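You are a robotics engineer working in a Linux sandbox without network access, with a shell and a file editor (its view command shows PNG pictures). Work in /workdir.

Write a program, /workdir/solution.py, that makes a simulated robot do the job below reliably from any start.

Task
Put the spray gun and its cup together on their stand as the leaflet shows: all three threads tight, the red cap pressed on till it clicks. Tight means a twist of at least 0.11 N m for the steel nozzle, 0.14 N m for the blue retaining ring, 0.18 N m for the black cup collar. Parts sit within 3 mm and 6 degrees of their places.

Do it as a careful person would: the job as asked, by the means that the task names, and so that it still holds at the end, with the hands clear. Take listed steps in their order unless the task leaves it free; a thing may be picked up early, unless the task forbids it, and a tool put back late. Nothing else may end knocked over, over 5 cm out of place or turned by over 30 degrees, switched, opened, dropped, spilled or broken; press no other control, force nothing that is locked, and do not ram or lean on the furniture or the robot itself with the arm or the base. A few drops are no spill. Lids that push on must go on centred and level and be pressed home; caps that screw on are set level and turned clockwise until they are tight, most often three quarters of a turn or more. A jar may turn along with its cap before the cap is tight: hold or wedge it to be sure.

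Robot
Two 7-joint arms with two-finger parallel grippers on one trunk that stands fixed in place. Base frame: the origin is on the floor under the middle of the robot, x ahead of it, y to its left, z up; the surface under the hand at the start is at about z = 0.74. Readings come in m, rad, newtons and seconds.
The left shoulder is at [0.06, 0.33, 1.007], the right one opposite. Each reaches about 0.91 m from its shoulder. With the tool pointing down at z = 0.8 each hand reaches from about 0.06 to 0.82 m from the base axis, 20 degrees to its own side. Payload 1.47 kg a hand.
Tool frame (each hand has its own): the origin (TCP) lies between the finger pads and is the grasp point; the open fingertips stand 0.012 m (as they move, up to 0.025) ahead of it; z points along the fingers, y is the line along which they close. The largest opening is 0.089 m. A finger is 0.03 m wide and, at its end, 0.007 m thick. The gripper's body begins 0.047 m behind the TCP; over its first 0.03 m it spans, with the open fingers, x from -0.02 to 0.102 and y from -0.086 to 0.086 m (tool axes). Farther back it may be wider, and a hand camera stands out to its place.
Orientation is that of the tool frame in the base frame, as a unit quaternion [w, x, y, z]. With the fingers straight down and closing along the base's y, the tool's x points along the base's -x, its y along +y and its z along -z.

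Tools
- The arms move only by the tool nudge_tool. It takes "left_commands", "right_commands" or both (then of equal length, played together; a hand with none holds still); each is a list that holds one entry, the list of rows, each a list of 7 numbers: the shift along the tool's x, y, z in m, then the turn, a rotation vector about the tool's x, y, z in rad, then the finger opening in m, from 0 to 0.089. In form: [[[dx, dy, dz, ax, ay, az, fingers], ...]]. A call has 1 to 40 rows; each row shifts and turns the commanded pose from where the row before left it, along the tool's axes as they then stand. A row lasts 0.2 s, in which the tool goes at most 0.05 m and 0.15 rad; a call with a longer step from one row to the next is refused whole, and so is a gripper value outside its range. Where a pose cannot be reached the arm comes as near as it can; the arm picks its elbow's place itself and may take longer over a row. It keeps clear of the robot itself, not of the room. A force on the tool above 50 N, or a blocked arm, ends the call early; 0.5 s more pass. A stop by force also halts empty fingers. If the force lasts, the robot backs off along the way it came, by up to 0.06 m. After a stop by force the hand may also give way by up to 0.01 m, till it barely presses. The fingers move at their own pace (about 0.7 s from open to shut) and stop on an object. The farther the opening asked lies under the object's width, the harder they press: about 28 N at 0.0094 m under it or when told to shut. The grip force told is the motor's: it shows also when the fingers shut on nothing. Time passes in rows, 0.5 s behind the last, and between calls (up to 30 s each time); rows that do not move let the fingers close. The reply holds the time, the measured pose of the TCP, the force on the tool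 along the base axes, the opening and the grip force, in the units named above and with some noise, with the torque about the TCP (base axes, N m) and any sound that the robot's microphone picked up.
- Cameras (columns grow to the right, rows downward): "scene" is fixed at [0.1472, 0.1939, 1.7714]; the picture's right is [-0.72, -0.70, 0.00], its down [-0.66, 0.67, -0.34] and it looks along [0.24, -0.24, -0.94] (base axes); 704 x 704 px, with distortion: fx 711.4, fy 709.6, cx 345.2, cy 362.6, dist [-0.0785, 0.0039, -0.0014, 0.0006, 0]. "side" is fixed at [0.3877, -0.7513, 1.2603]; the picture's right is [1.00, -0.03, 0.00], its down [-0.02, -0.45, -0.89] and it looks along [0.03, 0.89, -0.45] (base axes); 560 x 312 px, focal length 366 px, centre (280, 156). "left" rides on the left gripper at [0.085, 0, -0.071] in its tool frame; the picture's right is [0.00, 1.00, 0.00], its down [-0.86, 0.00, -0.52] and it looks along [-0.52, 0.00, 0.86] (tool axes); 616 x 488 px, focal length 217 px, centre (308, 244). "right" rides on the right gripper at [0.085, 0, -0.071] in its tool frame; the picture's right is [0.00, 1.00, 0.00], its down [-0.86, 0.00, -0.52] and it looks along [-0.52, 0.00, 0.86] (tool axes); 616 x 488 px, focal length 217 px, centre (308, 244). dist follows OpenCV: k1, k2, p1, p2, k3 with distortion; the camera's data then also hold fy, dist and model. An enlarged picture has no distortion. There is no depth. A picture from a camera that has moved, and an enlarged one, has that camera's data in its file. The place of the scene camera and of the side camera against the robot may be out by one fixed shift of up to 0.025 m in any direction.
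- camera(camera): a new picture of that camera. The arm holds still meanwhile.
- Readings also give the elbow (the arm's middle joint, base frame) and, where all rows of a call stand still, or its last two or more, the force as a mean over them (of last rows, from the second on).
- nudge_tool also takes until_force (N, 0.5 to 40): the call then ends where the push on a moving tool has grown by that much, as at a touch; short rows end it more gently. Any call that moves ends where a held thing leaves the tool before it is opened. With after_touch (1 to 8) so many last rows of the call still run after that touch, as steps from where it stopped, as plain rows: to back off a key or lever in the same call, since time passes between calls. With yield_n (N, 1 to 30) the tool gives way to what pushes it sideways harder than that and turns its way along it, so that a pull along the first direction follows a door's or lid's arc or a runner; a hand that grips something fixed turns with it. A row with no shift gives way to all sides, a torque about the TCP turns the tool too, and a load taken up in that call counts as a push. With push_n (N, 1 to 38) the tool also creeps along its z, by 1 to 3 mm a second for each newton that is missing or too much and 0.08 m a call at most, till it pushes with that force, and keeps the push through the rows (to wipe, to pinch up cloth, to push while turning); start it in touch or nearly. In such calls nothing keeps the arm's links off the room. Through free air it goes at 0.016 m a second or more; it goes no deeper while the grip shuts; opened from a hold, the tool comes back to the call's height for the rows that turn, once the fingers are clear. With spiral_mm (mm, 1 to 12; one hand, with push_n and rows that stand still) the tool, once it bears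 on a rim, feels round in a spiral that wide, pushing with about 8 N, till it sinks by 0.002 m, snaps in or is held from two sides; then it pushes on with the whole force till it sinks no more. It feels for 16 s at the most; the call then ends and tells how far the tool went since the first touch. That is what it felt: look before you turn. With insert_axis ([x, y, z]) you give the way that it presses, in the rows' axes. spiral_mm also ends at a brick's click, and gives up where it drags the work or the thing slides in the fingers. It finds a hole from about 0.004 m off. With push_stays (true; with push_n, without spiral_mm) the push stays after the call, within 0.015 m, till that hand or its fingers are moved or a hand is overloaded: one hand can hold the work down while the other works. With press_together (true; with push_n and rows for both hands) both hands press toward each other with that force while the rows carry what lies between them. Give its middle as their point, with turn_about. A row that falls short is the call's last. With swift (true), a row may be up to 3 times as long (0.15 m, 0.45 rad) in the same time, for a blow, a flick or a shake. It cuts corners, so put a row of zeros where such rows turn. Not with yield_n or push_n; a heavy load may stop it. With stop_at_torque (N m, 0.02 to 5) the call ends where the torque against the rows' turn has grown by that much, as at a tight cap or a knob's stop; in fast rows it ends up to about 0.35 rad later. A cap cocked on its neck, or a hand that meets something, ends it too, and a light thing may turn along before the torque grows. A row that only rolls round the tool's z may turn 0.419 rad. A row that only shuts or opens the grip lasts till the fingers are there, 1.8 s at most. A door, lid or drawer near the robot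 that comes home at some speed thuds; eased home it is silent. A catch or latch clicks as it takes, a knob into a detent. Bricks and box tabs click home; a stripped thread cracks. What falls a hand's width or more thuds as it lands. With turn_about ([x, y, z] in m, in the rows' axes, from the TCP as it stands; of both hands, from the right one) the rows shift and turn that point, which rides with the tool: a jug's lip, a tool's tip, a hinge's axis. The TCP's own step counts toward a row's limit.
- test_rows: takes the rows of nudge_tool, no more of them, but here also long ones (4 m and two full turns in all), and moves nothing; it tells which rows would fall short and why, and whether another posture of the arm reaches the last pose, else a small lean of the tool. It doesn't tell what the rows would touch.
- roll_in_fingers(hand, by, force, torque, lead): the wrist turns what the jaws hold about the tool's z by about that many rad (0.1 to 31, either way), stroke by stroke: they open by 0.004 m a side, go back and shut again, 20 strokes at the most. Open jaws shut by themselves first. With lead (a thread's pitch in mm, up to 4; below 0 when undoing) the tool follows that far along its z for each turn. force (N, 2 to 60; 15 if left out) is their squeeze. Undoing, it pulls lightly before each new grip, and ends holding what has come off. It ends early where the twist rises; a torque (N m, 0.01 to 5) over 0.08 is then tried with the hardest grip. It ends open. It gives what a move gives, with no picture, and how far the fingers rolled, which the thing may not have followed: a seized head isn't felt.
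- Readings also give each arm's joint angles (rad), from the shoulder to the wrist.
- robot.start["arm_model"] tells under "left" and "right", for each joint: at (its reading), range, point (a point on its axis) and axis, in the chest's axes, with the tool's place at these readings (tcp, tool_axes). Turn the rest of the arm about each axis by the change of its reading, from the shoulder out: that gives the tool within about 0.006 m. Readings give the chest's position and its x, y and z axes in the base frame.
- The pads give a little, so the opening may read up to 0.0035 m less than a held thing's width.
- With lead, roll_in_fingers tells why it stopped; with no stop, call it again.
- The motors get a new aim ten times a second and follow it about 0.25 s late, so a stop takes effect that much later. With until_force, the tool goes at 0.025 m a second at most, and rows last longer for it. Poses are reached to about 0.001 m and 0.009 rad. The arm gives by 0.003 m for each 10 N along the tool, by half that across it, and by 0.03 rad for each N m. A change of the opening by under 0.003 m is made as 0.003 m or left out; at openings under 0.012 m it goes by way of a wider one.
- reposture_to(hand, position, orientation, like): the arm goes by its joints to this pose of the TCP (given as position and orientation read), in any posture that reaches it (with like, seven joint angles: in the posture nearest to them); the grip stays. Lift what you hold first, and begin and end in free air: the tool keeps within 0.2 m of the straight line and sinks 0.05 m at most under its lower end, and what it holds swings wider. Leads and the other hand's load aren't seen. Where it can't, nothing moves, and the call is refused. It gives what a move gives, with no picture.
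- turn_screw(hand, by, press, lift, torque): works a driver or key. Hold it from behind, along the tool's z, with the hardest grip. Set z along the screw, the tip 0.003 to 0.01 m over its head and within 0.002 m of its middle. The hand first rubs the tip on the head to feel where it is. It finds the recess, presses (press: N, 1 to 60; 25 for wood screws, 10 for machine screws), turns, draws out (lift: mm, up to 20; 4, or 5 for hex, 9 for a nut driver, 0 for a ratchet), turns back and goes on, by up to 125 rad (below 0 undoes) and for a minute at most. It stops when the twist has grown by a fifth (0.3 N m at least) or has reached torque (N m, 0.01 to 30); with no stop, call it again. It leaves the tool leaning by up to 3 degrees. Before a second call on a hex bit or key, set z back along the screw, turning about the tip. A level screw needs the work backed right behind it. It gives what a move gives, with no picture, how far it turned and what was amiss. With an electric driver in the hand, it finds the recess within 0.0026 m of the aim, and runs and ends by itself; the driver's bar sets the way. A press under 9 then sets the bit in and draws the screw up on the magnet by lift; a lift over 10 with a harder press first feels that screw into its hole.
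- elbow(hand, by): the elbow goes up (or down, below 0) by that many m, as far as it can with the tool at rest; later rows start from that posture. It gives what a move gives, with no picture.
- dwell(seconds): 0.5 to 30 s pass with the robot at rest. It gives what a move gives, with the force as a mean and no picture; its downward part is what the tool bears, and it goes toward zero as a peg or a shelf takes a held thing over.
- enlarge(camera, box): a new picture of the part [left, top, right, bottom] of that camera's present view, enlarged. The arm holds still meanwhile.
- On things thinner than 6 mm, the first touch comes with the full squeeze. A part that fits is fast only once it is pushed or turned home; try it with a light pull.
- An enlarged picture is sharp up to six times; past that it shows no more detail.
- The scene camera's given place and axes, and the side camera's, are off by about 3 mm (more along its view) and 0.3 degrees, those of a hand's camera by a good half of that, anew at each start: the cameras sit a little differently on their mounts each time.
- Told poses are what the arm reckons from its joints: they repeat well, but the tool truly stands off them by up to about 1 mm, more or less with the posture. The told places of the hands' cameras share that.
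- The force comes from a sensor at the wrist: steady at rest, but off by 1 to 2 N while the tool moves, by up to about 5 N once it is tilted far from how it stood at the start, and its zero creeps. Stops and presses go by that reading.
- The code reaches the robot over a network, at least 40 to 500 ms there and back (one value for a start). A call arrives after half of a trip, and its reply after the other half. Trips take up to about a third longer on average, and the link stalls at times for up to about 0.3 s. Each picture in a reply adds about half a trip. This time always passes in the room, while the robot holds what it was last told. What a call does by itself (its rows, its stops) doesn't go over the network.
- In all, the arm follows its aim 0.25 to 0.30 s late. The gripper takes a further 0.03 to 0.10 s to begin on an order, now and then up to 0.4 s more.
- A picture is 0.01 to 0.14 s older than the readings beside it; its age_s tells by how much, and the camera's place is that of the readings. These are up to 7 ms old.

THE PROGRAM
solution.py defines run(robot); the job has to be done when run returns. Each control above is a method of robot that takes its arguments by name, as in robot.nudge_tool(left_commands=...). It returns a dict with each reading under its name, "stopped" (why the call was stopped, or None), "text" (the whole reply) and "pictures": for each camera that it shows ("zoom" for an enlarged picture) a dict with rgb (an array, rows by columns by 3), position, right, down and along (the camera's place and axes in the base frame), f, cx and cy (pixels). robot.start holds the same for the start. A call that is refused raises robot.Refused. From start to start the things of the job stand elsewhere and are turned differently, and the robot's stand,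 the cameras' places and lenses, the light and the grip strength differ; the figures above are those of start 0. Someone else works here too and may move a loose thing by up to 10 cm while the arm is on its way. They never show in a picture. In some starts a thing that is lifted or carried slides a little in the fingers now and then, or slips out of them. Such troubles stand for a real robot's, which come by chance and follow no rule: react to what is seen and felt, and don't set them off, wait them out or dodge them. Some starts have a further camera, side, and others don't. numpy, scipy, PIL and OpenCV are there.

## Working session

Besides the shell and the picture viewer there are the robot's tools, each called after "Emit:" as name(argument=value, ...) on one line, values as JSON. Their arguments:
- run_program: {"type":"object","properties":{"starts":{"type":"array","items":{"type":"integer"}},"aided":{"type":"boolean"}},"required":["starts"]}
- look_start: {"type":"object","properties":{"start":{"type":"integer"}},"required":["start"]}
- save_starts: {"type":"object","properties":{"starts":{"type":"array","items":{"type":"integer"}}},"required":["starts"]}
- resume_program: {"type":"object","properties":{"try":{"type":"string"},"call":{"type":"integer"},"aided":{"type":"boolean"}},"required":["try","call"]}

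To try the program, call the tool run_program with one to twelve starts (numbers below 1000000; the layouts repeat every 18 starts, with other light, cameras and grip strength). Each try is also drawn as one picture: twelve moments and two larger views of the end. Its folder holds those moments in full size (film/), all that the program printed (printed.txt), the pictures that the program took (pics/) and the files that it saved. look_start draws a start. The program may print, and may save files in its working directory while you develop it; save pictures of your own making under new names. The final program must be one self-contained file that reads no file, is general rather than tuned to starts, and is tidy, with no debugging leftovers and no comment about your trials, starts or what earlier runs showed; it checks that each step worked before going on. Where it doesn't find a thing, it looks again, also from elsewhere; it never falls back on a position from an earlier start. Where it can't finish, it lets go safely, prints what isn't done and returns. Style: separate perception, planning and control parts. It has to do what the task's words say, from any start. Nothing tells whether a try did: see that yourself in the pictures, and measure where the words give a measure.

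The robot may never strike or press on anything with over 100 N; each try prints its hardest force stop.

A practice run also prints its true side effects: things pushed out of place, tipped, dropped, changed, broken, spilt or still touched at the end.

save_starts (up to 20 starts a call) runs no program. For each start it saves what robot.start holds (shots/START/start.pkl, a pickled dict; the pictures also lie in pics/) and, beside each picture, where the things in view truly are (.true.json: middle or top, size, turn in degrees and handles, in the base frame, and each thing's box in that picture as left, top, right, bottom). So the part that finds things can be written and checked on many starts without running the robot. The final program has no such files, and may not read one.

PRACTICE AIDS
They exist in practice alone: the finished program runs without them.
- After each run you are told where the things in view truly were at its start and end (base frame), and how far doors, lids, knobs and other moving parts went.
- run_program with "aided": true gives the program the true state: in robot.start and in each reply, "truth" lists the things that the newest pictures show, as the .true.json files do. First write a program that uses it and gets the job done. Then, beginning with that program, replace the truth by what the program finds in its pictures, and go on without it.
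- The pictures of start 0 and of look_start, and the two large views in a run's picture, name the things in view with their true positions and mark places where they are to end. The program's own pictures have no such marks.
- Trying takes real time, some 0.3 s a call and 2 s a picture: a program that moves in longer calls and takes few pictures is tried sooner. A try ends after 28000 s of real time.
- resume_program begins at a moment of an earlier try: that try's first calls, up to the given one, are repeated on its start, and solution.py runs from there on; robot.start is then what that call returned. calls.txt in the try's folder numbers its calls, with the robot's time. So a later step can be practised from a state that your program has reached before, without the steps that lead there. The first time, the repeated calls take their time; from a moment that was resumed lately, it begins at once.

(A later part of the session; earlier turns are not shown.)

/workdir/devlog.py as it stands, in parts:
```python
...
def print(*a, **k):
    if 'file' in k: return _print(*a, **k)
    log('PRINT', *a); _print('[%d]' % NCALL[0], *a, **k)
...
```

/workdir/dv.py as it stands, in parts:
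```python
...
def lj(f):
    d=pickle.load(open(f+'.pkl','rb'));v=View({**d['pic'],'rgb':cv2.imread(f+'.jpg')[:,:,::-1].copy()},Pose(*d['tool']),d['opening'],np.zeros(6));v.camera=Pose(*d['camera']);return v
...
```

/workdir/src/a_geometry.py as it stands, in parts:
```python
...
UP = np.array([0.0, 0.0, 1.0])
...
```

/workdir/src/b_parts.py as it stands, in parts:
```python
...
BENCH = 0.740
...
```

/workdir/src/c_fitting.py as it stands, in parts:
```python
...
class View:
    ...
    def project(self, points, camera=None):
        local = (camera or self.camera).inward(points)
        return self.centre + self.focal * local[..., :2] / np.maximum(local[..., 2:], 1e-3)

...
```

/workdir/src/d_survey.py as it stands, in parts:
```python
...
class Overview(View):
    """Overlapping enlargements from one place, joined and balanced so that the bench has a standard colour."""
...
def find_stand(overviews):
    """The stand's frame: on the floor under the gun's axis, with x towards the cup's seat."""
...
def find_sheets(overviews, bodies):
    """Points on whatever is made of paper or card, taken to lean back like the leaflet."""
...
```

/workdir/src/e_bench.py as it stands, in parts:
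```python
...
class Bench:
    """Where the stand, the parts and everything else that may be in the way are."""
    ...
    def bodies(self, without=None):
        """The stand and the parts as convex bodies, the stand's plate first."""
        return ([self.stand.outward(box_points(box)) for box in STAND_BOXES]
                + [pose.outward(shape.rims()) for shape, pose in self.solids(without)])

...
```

```bash
cd /workdir && cat src/h_grasp.py src/k_arm.py
```

```text
# =============================================================================
# Planning: how to take a part and how to put it down
# =============================================================================

TRAVEL = 0.932          # nothing that is carried hangs lower than this
FINGER_GAP = 0.005
SQUEEZE = 0.006         # by which the fingers are asked to close on a part
ROLLS = np.linspace(Reach.ROLL_MARGIN, 2 * np.pi - Reach.ROLL_MARGIN, 25)


def clearance(tool, boxes, obstacles):
    """The least distance of the obstacles from boxes that are brought in along the tool's axis."""
    points = tool.inward(obstacles)[:, None]
    outside = np.maximum(np.maximum(boxes[:, 0] - [0, 0, 1] - points, points - boxes[:, 1]), 0)
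    return float(norm(outside).min(initial=1.0))


def nearby(obstacles, point, above):
    """The obstacles that a hand working at a point could meet."""
    distance, height = norm((obstacles - point)[:, :2]), obstacles[:, 2] - point[2]
    return obstacles[(obstacles[:, 2] > above) & (distance < np.clip(0.075 + 3 * height, 0.075, 0.2))]


@dataclass
class Grasp:
    """A hand's way to a part that stands upright: from the gate by the near pose to the pose that holds it."""

    reach: Reach
    axes: np.ndarray
    aside: float            # of the part's axis from the middle of the pads
    part: Part
    tips: float             # height of the fingertips over the part's foot

    @property
    def lean(self):
        return Pose(np.zeros(3), self.axes).tilt

    @property
    def opening(self):
        return self.part.width + 2 * FINGER_GAP

    def holding(self, foot):
        tips = max(self.tips, min(self.tips, self.part.ledge) + 0.015 * np.sin(self.lean))
        return Pose(foot + UP * tips - self.axes @ [self.aside, 0, fingertip_lead(self.part.width)], self.axes)

    def near(self, foot):
        rise = self.part.shape.height - self.tips + 0.016
        return self.holding(foot).shifted(-self.axes[:, 2] * rise)

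    def gate(self, foot):
        return self.reach.drawn_in(self.holding(foot).shifted(-self.axes[:, 2] * (TRAVEL - foot[2]) / np.cos(self.lean)))

    def room(self, foot, obstacles):
        """How far the hand, and the part on its way up, stay from the obstacles."""
        hand = np.concatenate([hand_boxes(self.opening), hand_boxes(self.part.width)[:2]])
        near, gate = self.near(foot), self.gate(foot)
        gaps = [clearance(self.holding(foot), hand, obstacles)]
        if self.lean > 0 or norm((gate.origin - near.origin)[:2]) > MM:
            load = self.holding(foot).inward(foot) + np.array([[-1, -1, -1], [1, 1, 0]]) * self.part.shape.radius
            gaps += [clearance(near.shifted(share * (gate.origin - near.origin)), np.append(hand, [load], 0), obstacles)
                     for share in (0.2, 0.4, 0.6)]
        return min(gaps)


def plan_grasp(part, foot, home, obstacles, reaches, rolls, upright_only=False):
    """The best way to take a part that stands at a foot; None if there is none.

    Best is an upright hand that also reaches the part's home, then room to spare, then little turning of the wrist.
    """
    perched = part.perch > 0 and abs(foot[2] - BENCH - part.perch) < MM
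    tips = part.tips if perched else max(part.tips, 0)
    obstacles = nearby(obstacles, foot, foot[2] + (tips - 2 * MM if tips < 0 else 2 * MM))
    serves = [reach.spare(reach.pose(home + UP * (part.entry + part.tips + 0.045), np.pi)) > 0 for reach in reaches]
    best, least = None, np.inf
    for lean in np.radians([0] if upright_only else [0, 7, -7, 14, -14, 21, -21, 28, -28]):
        for aside in (0, 0.005, -0.005) if lean or not part.twist else (0,):
            for reach, present, served in zip(reaches, rolls, serves):
                for roll in ROLLS if served or not upright_only else ():
                    upright = reach.pose(foot, roll).axes
                    grasp = Grasp(reach, turn(upright[:, 1] * lean) @ upright, aside, part, tips)
                    cost = (6 * (lean != 0 or not served) + 8 * abs(lean) + 200 * abs(aside)
                            + 0.15 * abs(roll - present) + 6 * norm((foot - reach.shoulder)[:2]))
                    if cost + 1.5 >= least or min(reach.spare(grasp.holding(foot)), reach.spare(grasp.near(foot))) < 0:
                        continue
                    room = grasp.room(foot, obstacles)
                    cost += 0.03 / np.clip(room, MM / 10, 0.02)
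                    if room > 2.5 * MM and cost < least:
                        best, least = grasp, cost
    return best


def plan_placing(part, held, foot, obstacles, reach, present, rise, sweep=0.0, headings=np.arange(0, 6.28, 0.2)):
    """The pose in which to bring a part (held at a pose in the hand) down by a rise to a foot; None if there is none.

    The hand must also be free to turn it on, clockwise, through a sweep.
    """
    obstacles = nearby(obstacles[norm((obstacles - foot)[:, :2]) > 0.033], foot, foot[2])
    hand, best, least = hand_boxes(part.width + 2 * FINGER_GAP), None, np.inf
    for angle in headings:
        poses = [Pose(foot, turn(UP * (angle - more))) for more in np.arange(0, sweep + 0.1, 0.2)]
        tools = [pose * held.inverse() for pose in poses]
        roll = reach.roll_of(tools[0])
        if ROLLS[0] <= roll <= ROLLS[-1] - sweep and reach.spare(tools[0].shifted(UP * rise)) > 0:
            room = min(clearance(tool, hand, obstacles) for tool in tools)
            cost = 0.15 * abs(roll - present) + 0.03 / np.clip(room, MM / 10, 0.02) + 5 * tools[0].tilt
            if room > 2.5 * MM and cost < least:
                best, least = poses[0], cost
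    return best


def free_spots(part, bench, reaches):
    """Places on the bench that each arm reaches with an upright hand, the roomiest first."""
    spots = bench.stand.outward(grid_over(BENCH_TOP + [[0.06], [-0.06]], 0.02, BENCH)).reshape(-1, 3)
    far = np.max([norm((spots - reach.shoulder)[:, :2]) for reach in reaches], axis=0)
    spots = spots[(far < 0.68) & (spots[:, 0] > 0.32)]
    room = cKDTree(bench.obstacles(part)[:, :2]).query(spots[:, :2])[0] - part.shape.radius
    order = np.argsort(0.03 * norm(spots - bench.home(part.home)) - np.minimum(room, 0.06))
    return spots[order][room[order] > 0.015]


def plan_cup_hold(stand, seat):
    """The hand's pose that holds the cup by its wall: across the stand, from the robot's side, nearly level."""
    across = stand.axes[:, 1] * np.sign(stand.axes[:, 1] @ seat)
    upright = tool_axes(np.arctan2(across[1], across[0]))
    axes = turn(upright[:, 1] * np.radians(70)) @ upright
    return Pose(seat + UP * 0.034 - axes[:, 2] * 0.017, axes)


def plan_collar_hold(cup_hold, collar, turned):
    """The other hand's pose on the collar, leaning away from the hand at the cup and turned clockwise by an angle."""
    upright = tool_axes(heading_and_lean(cup_hold.axes)[0] - turned)
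    axes = turn(upright[:, 1] * np.radians(-15)) @ upright
    return Pose(collar + UP * (COLLAR.tips + 0.003) - axes[:, 2] * fingertip_lead(COLLAR.width), axes)


# =============================================================================
# Control: one arm with its hand and camera
# =============================================================================

class Trouble(Exception):
    """A step did not go as planned."""


class Link:
    """The robot's controls, with its newest readings and all that it has heard."""

    def __init__(self, robot):
        self.robot, self.start = robot, robot.start
        self.readings, self.sounds = dict(robot.start), []

    def call(self, control, **arguments):
        try:
            reply = getattr(self.robot, control)(**arguments)
        except self.robot.Refused as refusal:
            raise Trouble(f"{control} was refused: {refusal}") from refusal
        self.readings.update(reply)
        self.sounds += [line for line in reply["text"].splitlines() if line.startswith("heard")]
        return reply

    @property
    def heard_click(self):
        return any("snap" in sound or "click" in sound for sound in self.sounds)


class Arm:
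    """Moves one hand along straight lines and takes pictures with its camera."""

    def __init__(self, link, side):
        self.link, self.side = link, side
        self.reach = Reach(side, link.start["arm_model"][side], link.start["chest position"])
        self.lens = link.start["pictures"][side]
        self.mount_error = np.zeros(6)
        self.asked_opening = min(self.opening, WIDE_OPEN)
        self.camera_in_tool = self.pose.inverse() * Pose(self.lens["position"], camera_axes(self.lens))

    # ---- readings ----

    def reading(self, name):
        return np.array(self.link.readings[f"{self.side}_{name}"], float)

    @property
    def pose(self):
        w, x, y, z = self.reading("orientation")
        return Pose(self.reading("position"), Rotation.from_quat([x, y, z, w]).as_matrix())

    @property
    def opening(self):
        return float(self.reading("gripper_width"))

    @property
    def grips(self):
        return self.reading("finger_force") > 4 and self.opening > 1.5 * MM

    @property
    def twist(self):
        return float(self.reading("torque")[2])

    @property
    def roll(self):
        """The wrist's roll, with the whole turns taken from its joint."""
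        by_joint = np.pi + self.reading("joint angles")[6] * (1 if self.side == "right" else -1)
        return by_joint + wrap(self.reach.roll_of(self.pose) - by_joint)

    # ---- pictures ----

    def _view(self, picture):
        """The camera's place is reckoned from the tool's, so that both share the arm's error."""
        placed = {**picture, "position": self.pose.outward(self.camera_in_tool.origin)}
        return View(placed, self.pose, self.opening, self.mount_error)

    def enlarge(self, centre, width):
        """An enlarged picture of the part of the camera's view that is so many pixels wide."""
        size = np.array(self.lens["rgb"].shape[1::-1])
        half = size * np.clip(width / size[0], 1 / 6, 1) / 2
        centre = np.clip(centre, half, size - half)
        box = np.round(np.concatenate([centre - half, centre + half])).astype(int).tolist()
        return self._view(self.link.call("enlarge", camera=self.side, box=box)["pictures"]["zoom"])

    def look_at(self, point, radius):
        """An enlarged picture of a ball in space."""
        local = (self.pose * self.camera_in_tool).inward(point)
        depth = max(local[2], 0.03)
        centre = np.array([self.lens["cx"], self.lens["cy"]]) + self.lens["f"] * local[:2] / depth
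        return self.enlarge(centre, 2.6 * self.lens["f"] * radius * norm(local) / depth ** 2)

    def tiles(self):
        """Four enlargements that cover the bench from a survey pose."""
        focal, centre = self.lens["f"], np.array([self.lens["cx"], self.lens["cy"]])
        outward = 1 if self.side == "left" else -1
        return [self.enlarge(centre + focal * np.array([across * outward, down]), 0.945 * focal)
                for across in (-0.66, 0.25) for down in (-0.75, -0.105)]

    # ---- motion ----

    def rows(self, waypoints, step=0.04):
        """Rows that lead through the waypoints and keep the wrist within its range."""
        rows, last, roll = [], self.pose, self.roll
        for goal in waypoints:
            for pose in self.reach.between(last, roll, goal, step):
                move = last.inverse() * pose
                rows.append([*move.origin.tolist(), *turn_vector(move.axes).tolist(), self.asked_opening])
                last = pose
            roll = self.reach.roll_towards(goal, roll)
        return rows

    def still(self, count):
        return [[0.0] * 6 + [self.asked_opening]] * count

    def play(self, rows, **options):
        """Play rows; returns why they were stopped, or None."""
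        for first in range(0, len(rows), 40):
            options[f"{self.side}_commands"] = [rows[first:first + 40]]
            stopped = self.link.call("nudge_tool", **options)["stopped"]
            if stopped:
                return stopped
        return None

    def move(self, *waypoints, step=0.04):
        """Go through free air."""
        for _ in range(3):
            stopped = self.play(self.rows(waypoints, step) + self.still(2))
            miss = self.pose.inverse() * waypoints[-1]
            if stopped:
                raise Trouble(f"the {self.side} arm was stopped: {stopped}")
            if norm(miss.origin) < 3 * MM and norm(turn_vector(miss.axes)) < 0.03:
                return
            waypoints = waypoints[-1:]
        raise Trouble(f"the {self.side} arm fell short by {norm(miss.origin):.3f} m")

    def settle(self, goal, tolerance=0.35 * MM):
        """Come as close to a nearby pose as the joints allow."""
        for _ in range(4):
            miss = self.pose.inverse() * goal
            if norm(miss.origin * [1, 1, 0.5]) < tolerance and norm(turn_vector(miss.axes)) < 0.008:
                return
            self.play(self.rows([goal]) + self.still(1))

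    def feel(self, goal, force, step=2 * MM):
        """Go slowly towards a pose till the push has grown by a force; tells whether it did."""
        return self.play(self.rows([goal], step) + self.still(2), until_force=force) is not None

    def back_off(self, distance):
        self.move(self.reach.drawn_in(self.pose.shifted(-self.pose.axes[:, 2] * distance)))

    def raise_elbow(self):
        """With its upper arm leaning back, the arm must reach out over the shoulder, or it winds up its first joint."""
        joints = self.reading("joint angles")
        if joints[1] < 0.1 and abs(joints[2]) > 0.25:
            self.link.call("elbow", hand=self.side, by=0.3)

    def set_opening(self, opening):
        self.asked_opening = float(np.clip(opening, 0, WIDE_OPEN))
        self.play(self.still(3))
```

```bash
cd /workdir && cat src/m_job.py
```

```text
# =============================================================================
# Control: moving about the bench and keeping track of it
# =============================================================================

SURVEY_PLACES = {"left": (0.49, 0.22, 1.15), "right": (0.49, -0.14, 1.15)}
SURVEY_SHIFTS = ((0, 0, 0), (0.04, 0.04, 0), (0.06, -0.04, 0), (-0.03, 0.02, 0))
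PARKING_PLACES = {"left": (0.33, 0.42, 1.08), "right": (0.33, -0.42, 1.08)}


@dataclass
class Load:
    """A part in a hand."""

    arm: Arm
    part: Part
    gripped: Pose           # the part's pose in the tool's frame as the fingers closed
    marks: Marks = None
    slide: float = 0.0

    @property
    def held(self):
        return self.gripped * Pose(-UP * self.slide)

    @property
    def tips(self):
        return self.held.inward([0, 0, fingertip_lead(self.part.width)])[2]

    @property
    def pose(self):
        return self.arm.pose * self.held

    def tool_for(self, pose):
        return pose * self.held.inverse()

    def look(self):
        return self.arm.look_at(self.pose.outward(self.part.middle), self.part.size + 0.008)


class Station:
    """Both arms at the bench: they look it over, fetch parts and set them down."""

    def __init__(self, robot):
        self.link = Link(robot)
        self.arms = [Arm(self.link, side) for side in ("left", "right")]
        self.reaches = [arm.reach for arm in self.arms]
        self.survey_shifts = cycle(np.array(SURVEY_SHIFTS))
        self.bench = None
        self.homes = {}         # the gun and the seat, as each arm reckons them
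        self.load = None

    # ---- moving about ----

    def cross(self, arm, goal, hang=0.025):
        """Go to a pose by way of the travel height."""
        level = TRAVEL + hang
        if arm.pose.origin[2] < level - 5 * MM:
            arm.move(arm.reach.drawn_in(arm.pose.at_height(level)))
        arm.raise_elbow()
        over = [arm.reach.drawn_in(goal.at_height(level))] if goal.origin[2] < level - 5 * MM else []
        arm.move(*over, goal)

    def hover(self, arm, point, roll):
        self.cross(arm, arm.reach.drawn_in(arm.reach.pose([*point[:2], TRAVEL + 0.025], roll)))

    def park(self, arm):
        place = PARKING_PLACES[arm.side]
        if norm(arm.pose.origin - place) > 0.02:
            self.cross(arm, arm.reach.pose(place, np.clip(arm.roll, ROLLS[0], ROLLS[-1])))

    def other(self, arm):
        return self.arms[arm is self.arms[0]]

    # ---- looking the bench over ----

    def overviews(self):
        """A picture of the whole bench from each hand; each time from other places."""
        shift = next(self.survey_shifts)
        for arm in sorted(self.arms, key=lambda arm: arm.pose.origin[2]):
            self.cross(arm, Pose(SURVEY_PLACES[arm.side] + shift, TOOL_DOWN))
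        return [Overview(arm.tiles()) for arm in self.arms]

    def calibrate(self, arm, overview):
        """Find the camera's error on its mount, and the gun and the seat, by looking at them from all round."""
        self.park(self.other(arm))
        gun, seat = self.bench.home("gun"), self.bench.home("seat")
        views = [(overview, 0), (overview, 1)]
        rolls = np.linspace(0.6, 2 * np.pi - 0.6, 4)
        for roll in rolls if arm.roll < np.pi else rolls[::-1]:
            self.hover(arm, (gun + seat) / 2, roll)
            views += [(arm.look_at(gun - 0.01 * UP, 0.03), 0), (arm.look_at(seat, 0.045), 1)]
        result = calibrate(views, [(GUN_HEAD, gun), (CUP_SEAT, seat)])
        if result is None:
            raise Trouble("the views of the stand do not agree")
        arm.mount_error, (gun, seat) = result
        self.homes[arm] = {"gun": gun, "seat": seat}

    def map_bench(self):
        overviews = self.overviews()
        stand = find_stand(overviews)
        if stand is None:
            raise Trouble("the stand was not found")
        self.bench = Bench(stand)
        for arm, overview in zip(self.arms, overviews):
            self.calibrate(arm, overview)
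            overview.camera = overview.corrected(arm.mount_error)
        gun, seat = (np.mean([self.homes[arm][name] for arm in self.arms], axis=0) for name in ("gun", "seat"))
        self.bench.stand = Pose(gun * [1, 1, 0], turn(UP * np.arctan2(*(seat - gun)[1::-1])))
        self.bench.survey(overviews, LEAFLET_ORDER)
        if len(self.bench.loose) < len(LEAFLET_ORDER):
            self.survey()

    def survey(self):
        self.bench.survey(self.overviews(), [part for part in LEAFLET_ORDER if not self.bench.is_on_stand(part)])

    # ---- fetching a part ----

    def plan_grasp(self, part, foot, upright_only=False):
        return plan_grasp(part, foot, self.bench.home(part.home), self.bench.obstacles(part), self.reaches,
                          [arm.roll for arm in self.arms], upright_only)

    def sight(self, arm, part, views, slack):
        """Add a close view of a loose part and correct its place by it."""
        foot = self.bench.loose.pop(part).origin
        views.append(arm.look_at(foot + part.middle, part.size + slack))
        heights = set(np.round([foot[2], BENCH, BENCH + part.perch, self.bench.surface_at(foot)], 4))
        fit = measure_part(views, part, Pose(foot), slack, heights, self.bench.solids_near(foot))
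        if fit is None:
            raise Trouble(f"the {part.name} is not where it was")
        self.bench.loose[part] = fit.pose
        return fit.pose.origin

    def take(self, part):
        """Pick a loose part up and lift it to the travel height."""
        if part not in self.bench.loose:
            raise Trouble(f"the {part.name} was not found")
        foot = self.bench.loose[part].origin
        grasp = self.plan_grasp(part, foot)
        if grasp is None:
            raise Trouble(f"there is no room for the fingers at the {part.name}")
        arm = self.arms[self.reaches.index(grasp.reach)]
        self.park(self.other(arm))
        arm.asked_opening = grasp.opening
        self.cross(arm, grasp.gate(foot))
        views = []
        arm.move(grasp.near(self.sight(arm, part, views, 0.012)))
        foot = self.sight(arm, part, views, 0.004)
        self.close_on(arm, grasp, Pose(foot, turn(UP * horn_heading(views, Pose(foot))) if part is AIR_CAP else None))
        arm.move(arm.pose.shifted(UP * 0.015), grasp.near(foot).shifted(UP * 0.005), grasp.gate(foot))

    def close_on(self, arm, grasp, pose):
        """Go down round a part from the near pose and grip it."""
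        part, foot = grasp.part, pose.origin
        arm.settle(grasp.near(foot), 1.5 * MM)
        if not arm.feel(grasp.holding(foot), 8, 5 * MM):
            arm.settle(grasp.holding(foot), (0.35 if part.twist else 0.6) * MM)
            arm.set_opening(part.width - SQUEEZE)
        if not (arm.grips and part.fits_between(arm.opening)):
            arm.set_opening(grasp.opening)
            arm.move(grasp.near(foot))
            raise Trouble(f"the fingers did not close on the {part.name}")
        del self.bench.loose[part]
        self.load = Load(arm, part, arm.pose.inverse() * pose)
        self.load.gripped.origin[1] = 0
        self.load.marks = Marks(self.load.look(), part.shape, self.load.pose)

    def check_grip(self):
        if not (self.load.arm.grips and self.load.part.fits_between(self.load.arm.opening)):
            raise Trouble(f"the {self.load.part.name} has slipped")

    def follow_slide(self):
        """See how far the held part has slid down in the fingers."""
        self.check_grip()
        slide, match = self.load.marks.slide(self.load.look())
        if match < 0.22:
            raise Trouble(f"the {self.load.part.name} has turned in the fingers")
        self.load.slide = slide if abs(slide) > 0.8 * MM else 0.0

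    def regrip(self):
        """Take a part that has slid, and that now bears on something, at the usual height again."""
        arm, part = self.load.arm, self.load.part
        if self.load.slide > 1.5 * MM:
            arm.set_opening(part.width + 2 * FINGER_GAP)
            arm.settle(arm.pose.shifted(-UP * self.load.slide))
            arm.set_opening(part.width - SQUEEZE)
            self.load.slide = 0.0

    # ---- setting it down ----

    def carry(self, pose):
        hang = max(self.load.arm.pose.origin[2] - self.load.pose.origin[2], 0.025)
        self.cross(self.load.arm, self.load.tool_for(pose), hang)

    def let_go(self):
        """Open the hand and draw it clear of the part."""
        arm, part = self.load.arm, self.load.part
        arm.set_opening(part.width + 2 * FINGER_GAP)
        self.load = None
        arm.back_off(part.shape.height - part.tips + 0.016)

    def set_aside(self):
        """Stand the held part on a free place of the bench, where an upright hand can take it anew."""
        arm, part = self.load.arm, self.load.part
        for spot in free_spots(part, self.bench, self.reaches)[:30]:
            pose = plan_placing(part, self.load.held, spot, self.bench.obstacles(), arm.reach, arm.roll, 0.03)
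            if pose and self.plan_grasp(part, spot, upright_only=True):
                self.carry(pose.shifted(UP * 0.022))
                arm.feel(self.load.tool_for(pose.shifted(-UP * 0.005)), 3)
                self.bench.loose[part] = Pose([*self.load.pose.origin[:2], BENCH])
                self.let_go()
                return
        raise Trouble(f"there is no free place for the {part.name}")

    def empty_hand(self):
        if self.load and self.load.arm.grips:
            self.set_aside()
        self.load = None


# =============================================================================
# Control: the job
# =============================================================================

ATTEMPTS = 5
COLLAR_STROKE = 1.8


def persist(step, recover=lambda: None):
    """Do a step; after trouble, recover and do it again, a few times."""
    for attempt in range(ATTEMPTS):
        try:
            if attempt:
                recover()
            return step()
        except Trouble as trouble:
            if attempt == ATTEMPTS - 1:
                raise
            print(f"Trying again: {trouble}.")


class Job(Station):
    """Puts the parts together."""

    def __init__(self, robot):
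        super().__init__(robot)
        self.to_do = [f"fit the {part.name}" for part in LEAFLET_ORDER]

    def assemble(self):
        persist(self.map_bench)
        for part in LEAFLET_ORDER:
            self.install(part)
            self.to_do.pop(0)

    def install(self, part):
        persist(lambda: self.fit(part), self.recover)
        if part is COLLAR:
            persist(self.tighten_collar)

    def recover(self):
        self.empty_hand()
        self.survey()

    def retire(self):
        """Put down what is still held and draw both hands clear."""
        for step in [self.empty_hand] + [lambda arm=arm: self.park(arm) for arm in self.arms]:
            try:
                step()
            except Trouble as trouble:
                print(f"While clearing up: {trouble}.")

    # ---- bringing a part to its place ----

    def fit(self, part):
        self.take(part)
        place = self.plan_fitting()
        if place is None:
            self.set_aside()
            self.take(part)
            place = self.plan_fitting()
        if place is None:
            raise Trouble(f"the hand does not reach the place of the {part.name}")
        arm = self.load.arm
        self.carry(place.at_height(self.bench.top_at(part.home) + 0.010))
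        self.follow_slide()
        self.link.sounds.clear()
        self.lower(place)
        finishes = {NOZZLE: self.screw_on_gun, RING: self.screw_on_gun, COLLAR: self.run_collar_down, RED_CAP: self.press_on}
        if part in finishes:
            self.regrip()
        finishes.get(part, self.let_go)()
        self.confirm(arm, part)
        self.bench.fitted.append(part)

    def plan_fitting(self):
        """The pose in which the held part goes to its place; None if the hand cannot bring it there as it holds it."""
        arm, part = self.load.arm, self.load.part
        if arm.pose.tilt > 0.05:
            return None
        foot = self.homes[arm][part.home] + UP * max(part.rest, part.room - self.load.tips)
        options = {"sweep": COLLAR_STROKE} if part is COLLAR else {}
        if part is AIR_CAP:
            options = {"headings": self.bench.stand_heading + np.array([0, np.pi])}
        rise = self.bench.top_at(part.home) + 0.010 - foot[2]
        return plan_placing(part, self.load.held, foot, self.bench.obstacles(), arm.reach, arm.roll, rise, **options)

    def lower(self, place):
        """Lower the held part, which hangs over its place, till it bears on what takes it or the fingers have no room."""
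        load, arm, part = self.load, self.load.arm, self.load.part
        home = self.homes[arm][part.home][2]
        bears = home + (part.entry if part.twist else part.rest)
        arm.settle(load.tool_for(place.at_height(self.bench.top_at(part.home) + 0.004)))
        for _ in range(3):
            lowest = home + part.room - load.tips
            if arm.feel(load.tool_for(place.at_height(max(bears - 0.003, lowest))), 5):
                self.follow_slide()
            self.check_grip()
            if load.pose.origin[2] < max(bears, lowest) + 0.0025:
                return
            arm.play(arm.still(3), push_n=6, spiral_mm=3)
            place = load.pose
        raise Trouble(f"the {part.name} does not go on")

    def confirm(self, arm, part):
        """See that a part sits in its place, if need be from several sides. The needle's height shows the spring's."""
        if part is SPRING:
            return
        place = Pose(self.homes[arm][part.home] + UP * part.rest)
        for roll in (None, 1.5, np.pi, 4.8):
            if roll:
                self.hover(arm, place.origin, roll)
            view = arm.look_at(place.outward(part.middle), max(part.size + 0.012, 0.03))
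            rise, support = height_on_axis(view, part, place, self.bench.solids_near(place.origin))
            if support > 0.4 and abs(rise) < 2.8 * MM:
                return
        if support > 0.5:
            self.bench.loose[part] = place.shifted(UP * rise)
        raise Trouble(f"the {part.name} does not sit in its place")

    # ---- the threads on the gun ----

    def roll_on(self, angle, torque):
        """Turn the held part in the fingers; tells how far, and whether the twist rose to the torque."""
        arm = self.load.arm
        reply = self.link.call("roll_in_fingers", hand=arm.side, by=angle, force=20, lead=PITCH / MM, torque=torque)
        arm.asked_opening = self.load.part.width + 2 * FINGER_GAP
        return reply["fingers rolled"], "torque asked" in (reply["stopped"] or "")

    def screw_on_gun(self):
        arm, part = self.load.arm, self.load.part
        turned, tight = 0.0, False
        for _ in range(4):
            rolled, tight = self.roll_on(max(THREAD_TURN + 2 - turned, 2), 1.3 * part.twist)
            turned += rolled
            if tight:
                break
        for _ in range(2):
            tight |= self.roll_on(0.6, 1.9 * part.twist)[1]
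        if not tight or turned < THREAD_TURN - 3:
            self.link.call("roll_in_fingers", hand=arm.side, by=-turned - 1, force=20, lead=-PITCH / MM)
            arm.set_opening(part.width - SQUEEZE)
            raise Trouble(f"the {part.name} did not screw home")
        self.let_go()

    # ---- the collar ----

    def run_collar_down(self):
        """Spin the collar down its thread, pressing a little so that the cup stays behind."""
        def rows(count, opening, advance=0.0, angle=0.0):
            return [[0, 0, advance / count, 0, 0, angle / count, opening]] * count

        arm, press, lead = self.load.arm, 0.002, PITCH * COLLAR_STROKE / (2 * np.pi)
        shut, clear = COLLAR.width - 0.007, COLLAR.width + 0.008
        forth = rows(1, shut) + rows(1, shut, press) + rows(6, shut, angle=COLLAR_STROKE) + rows(1, shut, lead - press)
        back = rows(1, shut) + rows(1, clear) + rows(5, clear, angle=-COLLAR_STROKE) + rows(1, clear)
        for stroke in range(int(THREAD_TURN / COLLAR_STROKE) + 2):
            if arm.play(back + forth if stroke else forth):
                break
        self.let_go()

    def tighten_collar(self):
        """One hand holds the cup while the other turns the collar tight."""
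        holder, turner = sorted(self.arms, key=lambda arm: -norm(arm.reach.shoulder - self.bench.home("seat")))
        hold = plan_cup_hold(self.bench.stand, self.homes[holder]["seat"])
        before = hold.shifted(-hold.axes[:, 2] * 0.055)
        self.park(turner)
        holder.asked_opening = CUP.width + 0.018
        self.cross(holder, Pose(before.at_height(1.0).origin, tool_axes(heading_and_lean(hold.axes)[0])))
        holder.move(before.at_height(0.95), before)
        try:
            if holder.feel(hold, 6, 5 * MM):
                raise Trouble("the fingers met something at the cup")
            holder.set_opening(CUP.width - 0.008)
            self.turn_collar(turner, holder, hold)
        finally:
            holder.set_opening(CUP.width + 0.018)
            holder.move(before, before.at_height(0.95))
            self.park(holder)

    def turn_collar(self, turner, holder, hold):
        collar = self.homes[turner]["seat"] + UP * COLLAR.rest
        grips = [plan_collar_hold(hold, collar, angle) for angle in np.arange(-0.35, 0.36, 0.07)]
        above = grips[0].shifted(-grips[0].axes[:, 2] * 0.045)
        turner.asked_opening = COLLAR.width + 0.010
        self.cross(turner, above)
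        try:
            if turner.feel(grips[0], 6, 5 * MM):
                raise Trouble("the fingers met something at the collar")
            if not any(self.collar_stroke(turner, holder, grips) for _ in range(12)):
                raise Trouble("the collar did not get tight")
        finally:
            turner.set_opening(COLLAR.width + 0.010)
            turner.move(above)
            self.park(turner)

    def collar_stroke(self, turner, holder, grips):
        """Turn the collar through the grips step by step; tells whether both wrists felt it get tight."""
        turner.asked_opening = COLLAR.width + 0.010
        turner.play(turner.still(2))
        turner.move(grips[0])
        unloaded, twists = turner.twist - holder.twist, [0.0]
        turner.set_opening(0)
        for grip, next_grip in zip(grips, grips[1:]):
            move = grip.inverse() * next_grip
            turner.play([[*move.origin.tolist(), *turn_vector(move.axes).tolist(), 0]])
            twists.append((turner.twist - holder.twist - unloaded) / 2)
            if min(twists[-2:]) > 1.6 * COLLAR.twist:
                return True
        return False

    # ---- the red cap ----

    def push_till_click(self, arm, forces):
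        for force in forces:
            if not self.link.heard_click:
                arm.play(arm.still(8), push_n=force)
        return self.link.heard_click

    def press_on(self):
        """Press the cap till it clicks: first in the grip and, if that is too weak, with the fingertips on its top."""
        arm, cap = self.load.arm, self.load.pose
        arm.set_opening(0)
        clicked = self.push_till_click(arm, (11, 14))
        self.let_go()
        if not clicked:
            arm.set_opening(0)
            on_top = Pose(cap.origin + UP * (RED_CAP.shape.height + fingertip_lead(0)), arm.pose.axes)
            arm.move(on_top.shifted(UP * 0.006))
            arm.feel(on_top.shifted(-UP * 0.003), 4)
            clicked = self.push_till_click(arm, (18, 25, 32))
            arm.back_off(0.015)
        if not clicked:
            self.bench.loose[RED_CAP] = Pose(cap.origin)
            raise Trouble("the red cap did not click")


def run(robot):
    job = Job(robot)
    try:
        job.assemble()
    except Trouble as trouble:
        print(f"Giving up: {trouble}.")
    job.retire()
    print(f"Not done: {', '.join(job.to_do)}." if job.to_do else "The gun and its cup are assembled.")
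```

```bash
cd /workdir && cat devlog.py dv.py t11.py ex10.py mkresume.py lg.sh mont.py truth.py; ls runs | tr '\n' ' '
```

```text
import pickle, time, base64
np.set_printoptions(precision=2, suppress=True, linewidth=200)
NCALL = [0]; LINK = [None]
def mm(x): return np.round(np.asarray(x) * 1000, 1).tolist()
LOG = open('log.txt', 'w')
def log(*a): print('[%d]' % NCALL[0], *a, flush=True, file=LOG)
def dump(name, v):
    cv2.imwrite(name + '.jpg', np.ascontiguousarray(np.clip(v.rgb, 0, 255).astype('uint8')[:, :, ::-1]), [1, 97])
    pickle.dump(dict(pic={k: x for k, x in v.picture.items() if k != 'rgb'}, tool=(v.tool.origin, v.tool.axes), opening=v.opening, camera=(v.camera.origin, v.camera.axes), truth=LINK[0].readings.get('truth')), open(name + '.pkl', 'wb'))
_call = Link.call
TRACE = open('trace.txt', 'w')
def call(self, control, **k):
    LINK[0] = self
    r = _call(self, control, **k); NCALL[0] += 1
    t = r.get('text', ''); side = k.get('hand') or k.get('camera') or ('left' if 'left_commands' in k else 'right'); R = self.readings
    print(NCALL[0], R['clock'], control, side, mm(R[side + '_position']), 'w', R[side + '_gripper_width'], R[side + '_finger_force'], 'F', R[side + '_contact_force'], 'T', R[side + '_torque'], 'J', R[side + '_joint angles'], file=TRACE, flush=True)
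    if control not in ('enlarge', 'nudge_tool', 'camera', 'elbow') or 'short' in t or r.get('stopped') and 'as much as was asked' not in r['stopped'] or 'heard' in t or 'spiral_mm' in k or 'push_n' in k:
        log('   ', control, side, '|', ' '.join(l for l in t.split('\n') if not l.startswith(('left_', 'right_', 'chest', 'truth', 'clock', 'left joints allow', 'right joints allow')))[:500], '| F', R[side + '_contact_force'])
    return r
Link.call = call
_enlarge = Arm.enlarge
def enlarge(self, c, w):
    v = _enlarge(self, c, w); v.name = 'v%03d' % NCALL[0]; dump(v.name, v); return v
Arm.enlarge = enlarge
def truth_of(part):
    for t in LINK[0].readings.get('truth', []):
        if t['name'] == part.name: return t
def tfoot(t): return np.r_[t['centre'][:2], t['foot_top_z'][0]]
_measure = measure_part
def measure_part(views, part, guess, *a):
    f = _measure(views, part, guess, *a); t = truth_of(part)
    log('  measure', part.name, views[-1].name, None if f is None else (mm(f.pose.origin), 'shift', mm(f.pose.origin - guess.origin), round(f.support, 2)), 'true', t and (mm(tfoot(t) - (f.pose if f else guess).origin), t['tilt']))
    return f
_cal = calibrate
def calibrate(*a):
    r = _cal(*a); log('calibrate', r and (mm(r[0]), mm(r[1]))); return r
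_plan = plan_grasp
def plan_grasp(part, foot, home, ob, *a, **k):
    g = _plan(part, foot, home, ob, *a, **k)
    log('plan', part.name, mm(foot), g and '%s roll %.1f lean %d aside %d room %d' % (g.reach.side, g.reach.roll_of(g.holding(foot)), np.degrees(g.lean) + .5, g.aside * 1000, min(99, 1000 * g.room(foot, nearby(ob, foot, foot[2] + (g.tips - .002 if g.tips < 0 else .002))))), 't', LINK[0].readings['clock'])
    return g
def save_state(job, name, **more):
    b = job.bench
    P = lambda p: p and (p.origin, p.axes)
    pickle.dump(dict(call=NCALL[0], stand=P(b.stand), loose={k.name: P(v) for k, v in b.loose.items()}, fitted=[k.name for k in b.fitted], block=P(b.block),
        sheets=[s.astype('f4') for s in b.sheets], clutter=b.clutter.astype('f4'), homes=[job.homes[a] for a in job.arms], err=[a.mount_error for a in job.arms],
        asked=[a.asked_opening for a in job.arms], start={k: v for k, v in job.link.start.items() if k in ('arm_model', 'chest position')},
        lens=[{k: v for k, v in a.lens.items() if k != 'rgb'} for a in job.arms], cam=[P(a.camera_in_tool) for a in job.arms], more=more), open('state_%s.pkl' % name, 'wb'))
    log('state', name)
def load_job(robot, blob):
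    import zlib
    s = pickle.loads(zlib.decompress(base64.b64decode(blob))); N = {p.name: p for p in LEAFLET_ORDER}
    class R:
        Refused = robot.Refused
        start = {**robot.start, **s['start'], 'pictures': {side: {**s['lens'][i], 'rgb': np.zeros((488, 616, 3), 'uint8')} for i, side in enumerate(('left', 'right'))}}
        def __getattr__(self, k): return getattr(robot, k)
    job = Job(R()); NCALL[0] = s['call']; LINK[0] = job.link
    for i, a in enumerate(job.arms):
        a.mount_error, a.asked_opening, a.camera_in_tool = s['err'][i], s['asked'][i], Pose(*s['cam'][i]); job.homes[a] = s['homes'][i]
    b = job.bench = Bench(Pose(*s['stand'])); b.loose = {N[k]: Pose(*v) for k, v in s['loose'].items()}; b.fitted = [N[k] for k in s['fitted']]
    b.block = s['block'] and Pose(*s['block']); b.sheets, b.clutter = s['sheets'], s['clutter']
    return job, s['more']
_slide = Marks.slide
def slide(self, view):
    r = _slide(self, view); L = JOB[0].load; t = truth_of(L.part)
    log('  in hand', L.part.name, view.name, 'w', L.arm.opening, 'slide %.1f match %.2f' % (r[0] * 1000, r[1]), 'true', t and (mm(L.arm.pose.inward(tfoot(t)) - L.gripped.origin), t['tilt']))
    return r
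Marks.slide = slide
JOB = [None]; _init = Job.__init__
def init(self, robot):
    JOB[0] = self; _init(self, robot)
Job.__init__ = init
_height = height_on_axis
def height_on_axis(view, part, place, others):
    r = _height(view, part, place, others); t = truth_of(part)
    log('  fitted', part.name, view.name, 'rise %.1f support %.2f' % (r[0] * 1000, r[1]), 'true', t and (mm(tfoot(t) - place.origin), t['tilt'], t['yaw']), *([truth_of(AIR_CAP) and truth_of(AIR_CAP)['yaw']] if part is RING else []), *([round(np.degrees(horn_heading([view], place)))] if part in (AIR_CAP,) else []))
    return r
_lower = Job.lower
def lower(self, place):
    try: _lower(self, place)
    finally:
        if self.load: log('  lowered', mm(self.load.pose.origin - self.homes[self.load.arm][self.load.part.home]), 'F', self.load.arm.reading('contact_force'))
Job.lower = lower
_install = Job.install
def install(self, part):
    if part in self.bench.fitted: return
    save_state(self, part.name.split()[-2] + '_' + part.name.split()[-1]); _install(self, part)
Job.install = install
_tighten = Job.tighten_collar
def tighten_collar(self):
    save_state(self, 'tighten'); _tighten(self)
Job.tighten_collar = tighten_collar
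_survey = Bench.survey
def survey(self, overviews, parts):
    _survey(self, overviews, parts)
    log('survey: missing', [p.name for p in parts if p not in self.loose], 'sheets', len(self.sheets), 'clutter', len(self.clutter), 'block', self.block is not None)
Bench.survey = survey
_print = print
def print(*a, **k):
    if 'file' in k: return _print(*a, **k)
    log('PRINT', *a); _print('[%d]' % NCALL[0], *a, **k)
_stroke = Job.collar_stroke
def collar_stroke(self, turner, holder, grips):
    play = turner.play; tw = []
    def p(rows, **k):
        r = play(rows, **k); tw.append((turner.twist, holder.twist)); return r
    turner.play = p
    try: r = _stroke(self, turner, holder, grips)
    finally: del turner.play
    log('  stroke', tw, 'F', turner.reading('contact_force'), holder.reading('contact_force'), holder.reading('joint angles'))
    return r
Job.collar_stroke = collar_stroke
if 'BLOB' in globals():
    _Job = Job
    def run(robot):
        job, more = load_job(robot, BLOB); job.map_bench = lambda: None
        if 'experiment' in globals(): return experiment(job)
        try: job.assemble()
        except Trouble as trouble: print('Giving up', trouble)
        job.retire()
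import glob,pickle,sys
exec(''.join(open(f).read() for f in sorted(glob.glob('/workdir/src/[a-y]_*.py'))))
from rect import grid
CAM_IN_TOOL=Pose([0.085,0,-0.071],np.array([[0,1,0],[-0.8566,0,-0.516],[-0.516,0,0.8566]]).T)
def loadview(f,opening=0.0887,err=np.zeros(6)):
    p=pickle.load(open(f,'rb'))
    if isinstance(p,dict):
        cam=Pose(p['position'],np.stack([p['right'],p['down'],p['along']],1))
        return View(p,cam*CAM_IN_TOOL.inverse(),opening,err)
    return p
def overlay(view,shape,pose,others=(),size=450,text='',pad=1.35,gamma=0.75):
    pts,n,found,tr=snap(view,shape,pose,0.4*MM,others)
    allp=view.project(pose.outward(shape.edges(pose.inward(view.camera.origin))[0]))
    c=(allp.min(0)+allp.max(0))/2;h=(allp.max(0)-allp.min(0)).max()/2*pad;k=size/2/h
    M=np.array([[k,0,size/2-k*(c[0]-.5)-.5],[0,k,size/2-k*(c[1]-.5)-.5]])
    im=cv2.warpAffine(np.ascontiguousarray(view.rgb[:,:,::-1]),M,(size,size),flags=cv2.INTER_CUBIC)
    im=(255*(im/255.)**gamma).astype('uint8')
    for p,t in zip(view.project(pose.outward(pts)),tr):
        q=(p-c)*k+size/2-.5
        cv2.circle(im,(int(q[0]*16),int(q[1]*16)),12,(0,255,0) if t>0.5 else (255,0,255),-1,cv2.LINE_AA,4)
    cv2.putText(im,text,(2,12),0,0.45,(0,0,0),3);cv2.putText(im,text,(2,12),0,0.45,(0,255,255))
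    return im
def lv(f,err=None):
    d=pickle.load(open(f,'rb'));v=View(d['pic'],Pose(*d['tool']),d['opening'],np.zeros(6) if err is None else err)
    if err is None: v.camera=Pose(*d['camera'])
    return v
def lj(f):
    d=pickle.load(open(f+'.pkl','rb'));v=View({**d['pic'],'rgb':cv2.imread(f+'.jpg')[:,:,::-1].copy()},Pose(*d['tool']),d['opening'],np.zeros(6));v.camera=Pose(*d['camera']);return v
np.set_printoptions(precision=2,suppress=True,linewidth=200)
from dv import *
from truth import truth
import time
GUN={0:(.52,.005),1:(.52,.055),2:(.52,.005),3:(.62,-.045),4:(.52,.055),6:(.62,.005),7:(.52,-.045),8:(.52,.055),11:(.57,.055)}
from t8 import ov
for s in map(int,sys.argv[1:]):
    T=truth(s);st=pickle.load(open(f'shots/{s}/start.pkl','rb'))
    R=[Reach(h,st['arm_model'][h],st['chest position']) for h in('left','right')]
    if s!=11: O=[ov(s,h) for h in('left','right')]
    else: O=[Overview([loadview(f'runs/007_start11/{h}_t{k}.pkl') for k in range(4)]) for h in('left','right')]
    stand=find_stand(O)
    for o in O: o.camera=o.camera.shifted(np.r_[GUN[s],NECK]-locate([o],GUN_HEAD,stand.at_height(NECK),0.01).pose.origin)
    B=Bench(Pose([*GUN[s],0],stand.axes));t=time.time();B.survey(O,LEAFLET_ORDER)
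    print(s,'survey',round(time.time()-t),[(p.name,np.round(1000*(B.loose[p].origin-[*T[p.name]['centre'][:2],T[p.name]['foot_top_z'][0]])) if p in B.loose else None) for p in LEAFLET_ORDER if p not in B.loose or norm(B.loose[p].origin-[*T[p.name]['centre'][:2],T[p.name]['foot_top_z'][0]])>0.005],len(B.sheets),B.block is not None)
    out=[];t=time.time()
    for p in LEAFLET_ORDER:
        B.loose[p]=Pose([*T[p.name]['centre'][:2],T[p.name]['foot_top_z'][0]])
    for p in LEAFLET_ORDER:
        f=B.loose[p].origin;ob=B.obstacles(p);g=plan_grasp(p,f,B.home(p.home),ob,R,[3.1,3.1])
        out.append(p.name.split()[-1][:4]+(' NONE' if g is None else ' %s r%.1f l%d a%d c%d'%(g.reach.side[0],g.reach.roll_of(g.holding(f)),np.degrees(g.lean)+.5,g.aside*1000,min(99,1000*g.room(f,nearby(ob,f,f[2]+.002))))))
        del B.loose[p];B.fitted.append(p)
    print('  ',' | '.join(out),round(time.time()-t),flush=True)

def run(robot):
    job = Job(robot); job.map_bench()
    rng = np.random.default_rng(int(robot.start['left_position'][0] * 1e5))
    for part in LEAFLET_ORDER:
        try:
            foot = job.bench.loose[part].origin.copy()
            job.take(part); arm = job.load.arm; gate = arm.pose
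            over = arm.reach.drawn_in(Pose([*job.bench.home(part.home)[:2], gate.origin[2]], gate.axes))
            arm.move(over); job.follow_slide()
            if rng.random() < 0.6: arm.move(gate, gate.shifted(-UP * rng.uniform(0.04, 0.14)))
            else: arm.move(gate.shifted(rng.uniform(0.1, 0.6) * (over.origin - gate.origin)))
            job.follow_slide(); at = job.load.pose.origin
            arm.set_opening(part.width + 0.006); job.load = None
        except (Trouble, KeyError) as t:
            print('NATURAL', part.name, t)
            if not job.load:
                job.survey(); continue
            arm = job.load.arm; at = job.load.pose.origin; log('  at', mm(at), 'from', mm(foot)); arm.set_opening(0.08); job.load = None
        job.link.call('dwell', seconds=1.0); arm.asked_opening = 0.05
        job.hover(arm, at, arm.roll); job.link.call('camera', camera=arm.side); t = truth_of(part)
        if not t: job.link.call('camera', camera='scene'); t = truth_of(part)
        log('DROP', part.name, 'from', mm(at), '->', t and (mm(t['centre']), 'tilt', t['tilt'], 'foot', t['foot_top_z'][0], 'went %d' % (1000 * norm((t['centre'] - at)[:2]))))
        if t and t['tilt'] > 8 and t['centre'][2] > 0.7:
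            try:
                c = np.array(t['centre']); r = np.clip(arm.roll, 1.0, 5.2)
                for roll in (r, r + (1.5 if r < 3.1 else -1.5)):
                    job.hover(arm, c, roll); log('  look', arm.look_at(c, part.size + 0.03).name)
            except Trouble as e: log(e)
        if t: job.bench.sheets.append(np.array(t['centre']) + part.size * unit(rng.normal(size=(200, 3))) * [1, 1, .7])
    log('overviews'); job.overviews(); job.retire()
import sys,pickle,zlib,base64,glob
f=glob.glob(f'/workdir/runs/{sys.argv[1]}*/state_*{sys.argv[2]}.pkl')[0];b=open(f,'rb').read()
open('/workdir/blob.py','w').write('\nBLOB = %r\n'%base64.b64encode(zlib.compress(b)).decode())
print(f,'call',pickle.loads(b)['call'])
#!/bin/bash
d=$(ls -d /workdir/runs/$1* | tail -1); cut -c1-${2:-330} $d/log.txt | sed -e 's/the force on the tool changed by as much as was asked; the commanded pose now lies on the row.s line, as far along as the tool got/touch/' -e 's/nudge_tool //'
import sys
from PIL import Image, ImageDraw
def mont(out,files,cols,size=None,label=True):
    ims=[Image.open(f).convert('RGB') for f in files]
    if size: ims=[im.resize((size,int(size*im.height/im.width)),Image.LANCZOS) for im in ims]
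    w=max(i.width for i in ims);h=max(i.height for i in ims)
    W=Image.new('RGB',(w*cols,h*((len(ims)+cols-1)//cols)))
    for i,im in enumerate(ims):
        if label: ImageDraw.Draw(im).text((2,2),files[i].split('/')[-1][:-4],fill=(255,255,0))
        W.paste(im,((i%cols)*w,(i//cols)*h))
    W.save(out)
if __name__=='__main__':
    mont('/workdir/pics/'+sys.argv[1]+'.png',sys.argv[4:],int(sys.argv[2]),int(sys.argv[3]))
import json,glob,pickle
def truth(s):
    d={}
    for f in glob.glob(f'/workdir/shots/{s}/pics/*.true.json'):
        for t in json.load(open(f))['things']:
            d.setdefault(t['name'],t)
    return d
if __name__=='__main__':
    for s in range(18):
        d=truth(s)
        st=pickle.load(open(f'shots/{s}/start.pkl','rb'))
        print('start',s,list(st['pictures']),st['left_position'],st['right_position'],st['chest position'],st['pictures']['scene']['position'],st['pictures']['left']['f'],st['pictures']['right']['f'])
        for n in sorted(d): print('   ',n,d[n]['centre'],d[n]['size'],d[n]['yaw'],d[n]['tilt'],d[n]['foot_top_z'])
002_start3 003_start5 004_start5 005_start5 006_start3 007_start11 008_start11 009_start0 009_start1 009_start2 009_start3 009_start4 009_start6 009_start7 009_start8 010_start2 011_start2 012_start2 013_start2 014_start8 015_start8 016_start8 017_start8 018_start8 019_start8 020_start8 021_start8 022_start8 023_start8 024_start8 025_start0 025_start11 025_start3 025_start6 026_start101 026_start102 026_start103 026_start104 026_start105 026_start106 026_start107 026_start108 
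```

```bash
cd /workdir && cat > t17.py <<'EOF'
from dv import *
import os,time
def tiles(run,first): return [lj(f'runs/{run}/v%03d'%k) for k in range(first,first+4)]
def truths(run,first):
    T={}
    for k in range(first,first+8):
        for t in pickle.load(open(f'runs/{run}/v%03d.pkl'%k,'rb'))['truth'] or []: T[t['name']]=t
    return T
if __name__=='__main__':
    run=sys.argv[1];first=int(sys.argv[2])
    O=[Overview(tiles(run,first)),Overview(tiles(run,first+4))]
    ims=[]
    for o in O:
        im=np.ascontiguousarray(np.clip(o.rgb,0,255).astype('uint8')[:,:,::-1]);ims.append(im)
    stand=find_stand(O);B=Bench(stand)
    S=find_sheets(O,B.bodies())
    for o,im in zip(O,ims):
        for s in S:
            h=cv2.convexHull(np.round(o.project(s*[1,1,0]+UP*BENCH)).astype(np.int32));cv2.polylines(im,[h],True,(0,0,255),2)
    h=min(i.shape[0] for i in ims)
    out=np.concatenate([i[:h] for i in ims],1);print(out.shape)
    cv2.imwrite('pics/ov.png',cv2.resize(out,None,fx=1900/out.shape[1],fy=1900/out.shape[1],interpolation=cv2.INTER_AREA))
EOF
ls runs/026_start103/v*.jpg | head -50 | xargs -n1 basename | tr '\n' ' '; ./lg.sh 026_start103 200 | head -20; python3 t17.py 026_start103 5
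```

```text
v005.jpg v006.jpg v007.jpg v008.jpg v009.jpg v010.jpg v011.jpg v012.jpg v016.jpg v017.jpg v019.jpg v020.jpg v022.jpg v023.jpg v025.jpg v026.jpg v030.jpg v031.jpg v033.jpg v034.jpg v036.jpg v037.jpg v039.jpg v040.jpg v044.jpg v045.jpg v046.jpg v047.jpg v048.jpg v049.jpg v050.jpg v051.jpg v054.jpg v056.jpg v059.jpg v062.jpg v064.jpg v071.jpg v073.jpg v076.jpg v078.jpg v081.jpg v084.jpg v086.jpg v095.jpg v096.jpg v097.jpg v098.jpg v099.jpg v100.jpg [26] calibrate ([0.5, 0.1, 4.3, 2.1, 3.6, -2.3], [[570.0, 5.6, 884.0], [570.1, 109.5, 748.0]])
[40] calibrate ([1.1, -0.2, -3.0, 0.2, 2.0, -0.3], [[569.5, 4.5, 884.0], [569.4, 109.2, 748.0]])
[40] survey: missing ['grey outer cup', 'white cup liner'] sheets 4 clutter 7564 block True
[51] survey: missing ['grey outer cup', 'white cup liner'] sheets 5 clutter 8291 block True
[51] plan needle spring [396.3, -213.3, 740.0] right roll 0.4 lean 0 aside 0 room 46 t 77.5
[54]   measure needle spring v054 ([396.0, -212.4, 740.0], 'shift', [-0.2, 0.9, 0.0], 0.65) true ([1.0, 0.4, 0.0], 0)
[56]   measure needle spring v056 ([395.5, -212.3, 740.0], 'shift', [-0.6, 0.1, 0.0], 0.85) true ([1.5, 0.3, 0.0], 0)
[62]   in hand needle spring v062 w 0.0092 slide 0.0 match 0.73 true ([-0.6, 0.4, 0.4], 0)
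[64]   in hand needle spring v064 w 0.0092 slide 0.2 match 0.79 true ([-0.5, -0.1, 0.3], 0)
[65]     right | heard: thud | F [0.1, 0.1, -0.3]
[66]     dwell right |  | F [0.2, 0.1, -0.2]
[69] DROP needle spring from [395.5, -211.9, 868.3] -> ([416.0, -141.0, 745.0], 'tilt', 90, 'foot', 0.738, 'went 73')
[71]   look v071
[73]   look v073
[73] plan paint needle [485.8, 3.3, 746.0] left roll 0.4 lean 0 aside 0 room 4 t 119.1
[76]   measure paint needle v076 ([485.3, 3.2, 746.0], 'shift', [-0.5, -0.1, 0.0], 0.75) true ([-0.3, 0.8, 0.0], 0)
[78]   measure paint needle v078 ([484.8, 3.6, 746.0], 'shift', [-0.4, 0.5, 0.0], 0.79) true ([0.2, 0.4, 0.0], 0)
[84]   in hand paint needle v084 w 0.0092 slide 1.0 match 0.43 true ([0.0, -0.5, 1.0], 0)
[86]   in hand paint needle v086 w 0.0092 slide 1.0 match 0.37 true ([-0.4, -0.5, 1.0], 0)
[88]     dwell right |  | F [0.1, 0.0, -0.1]
(908, 2422, 3)
```

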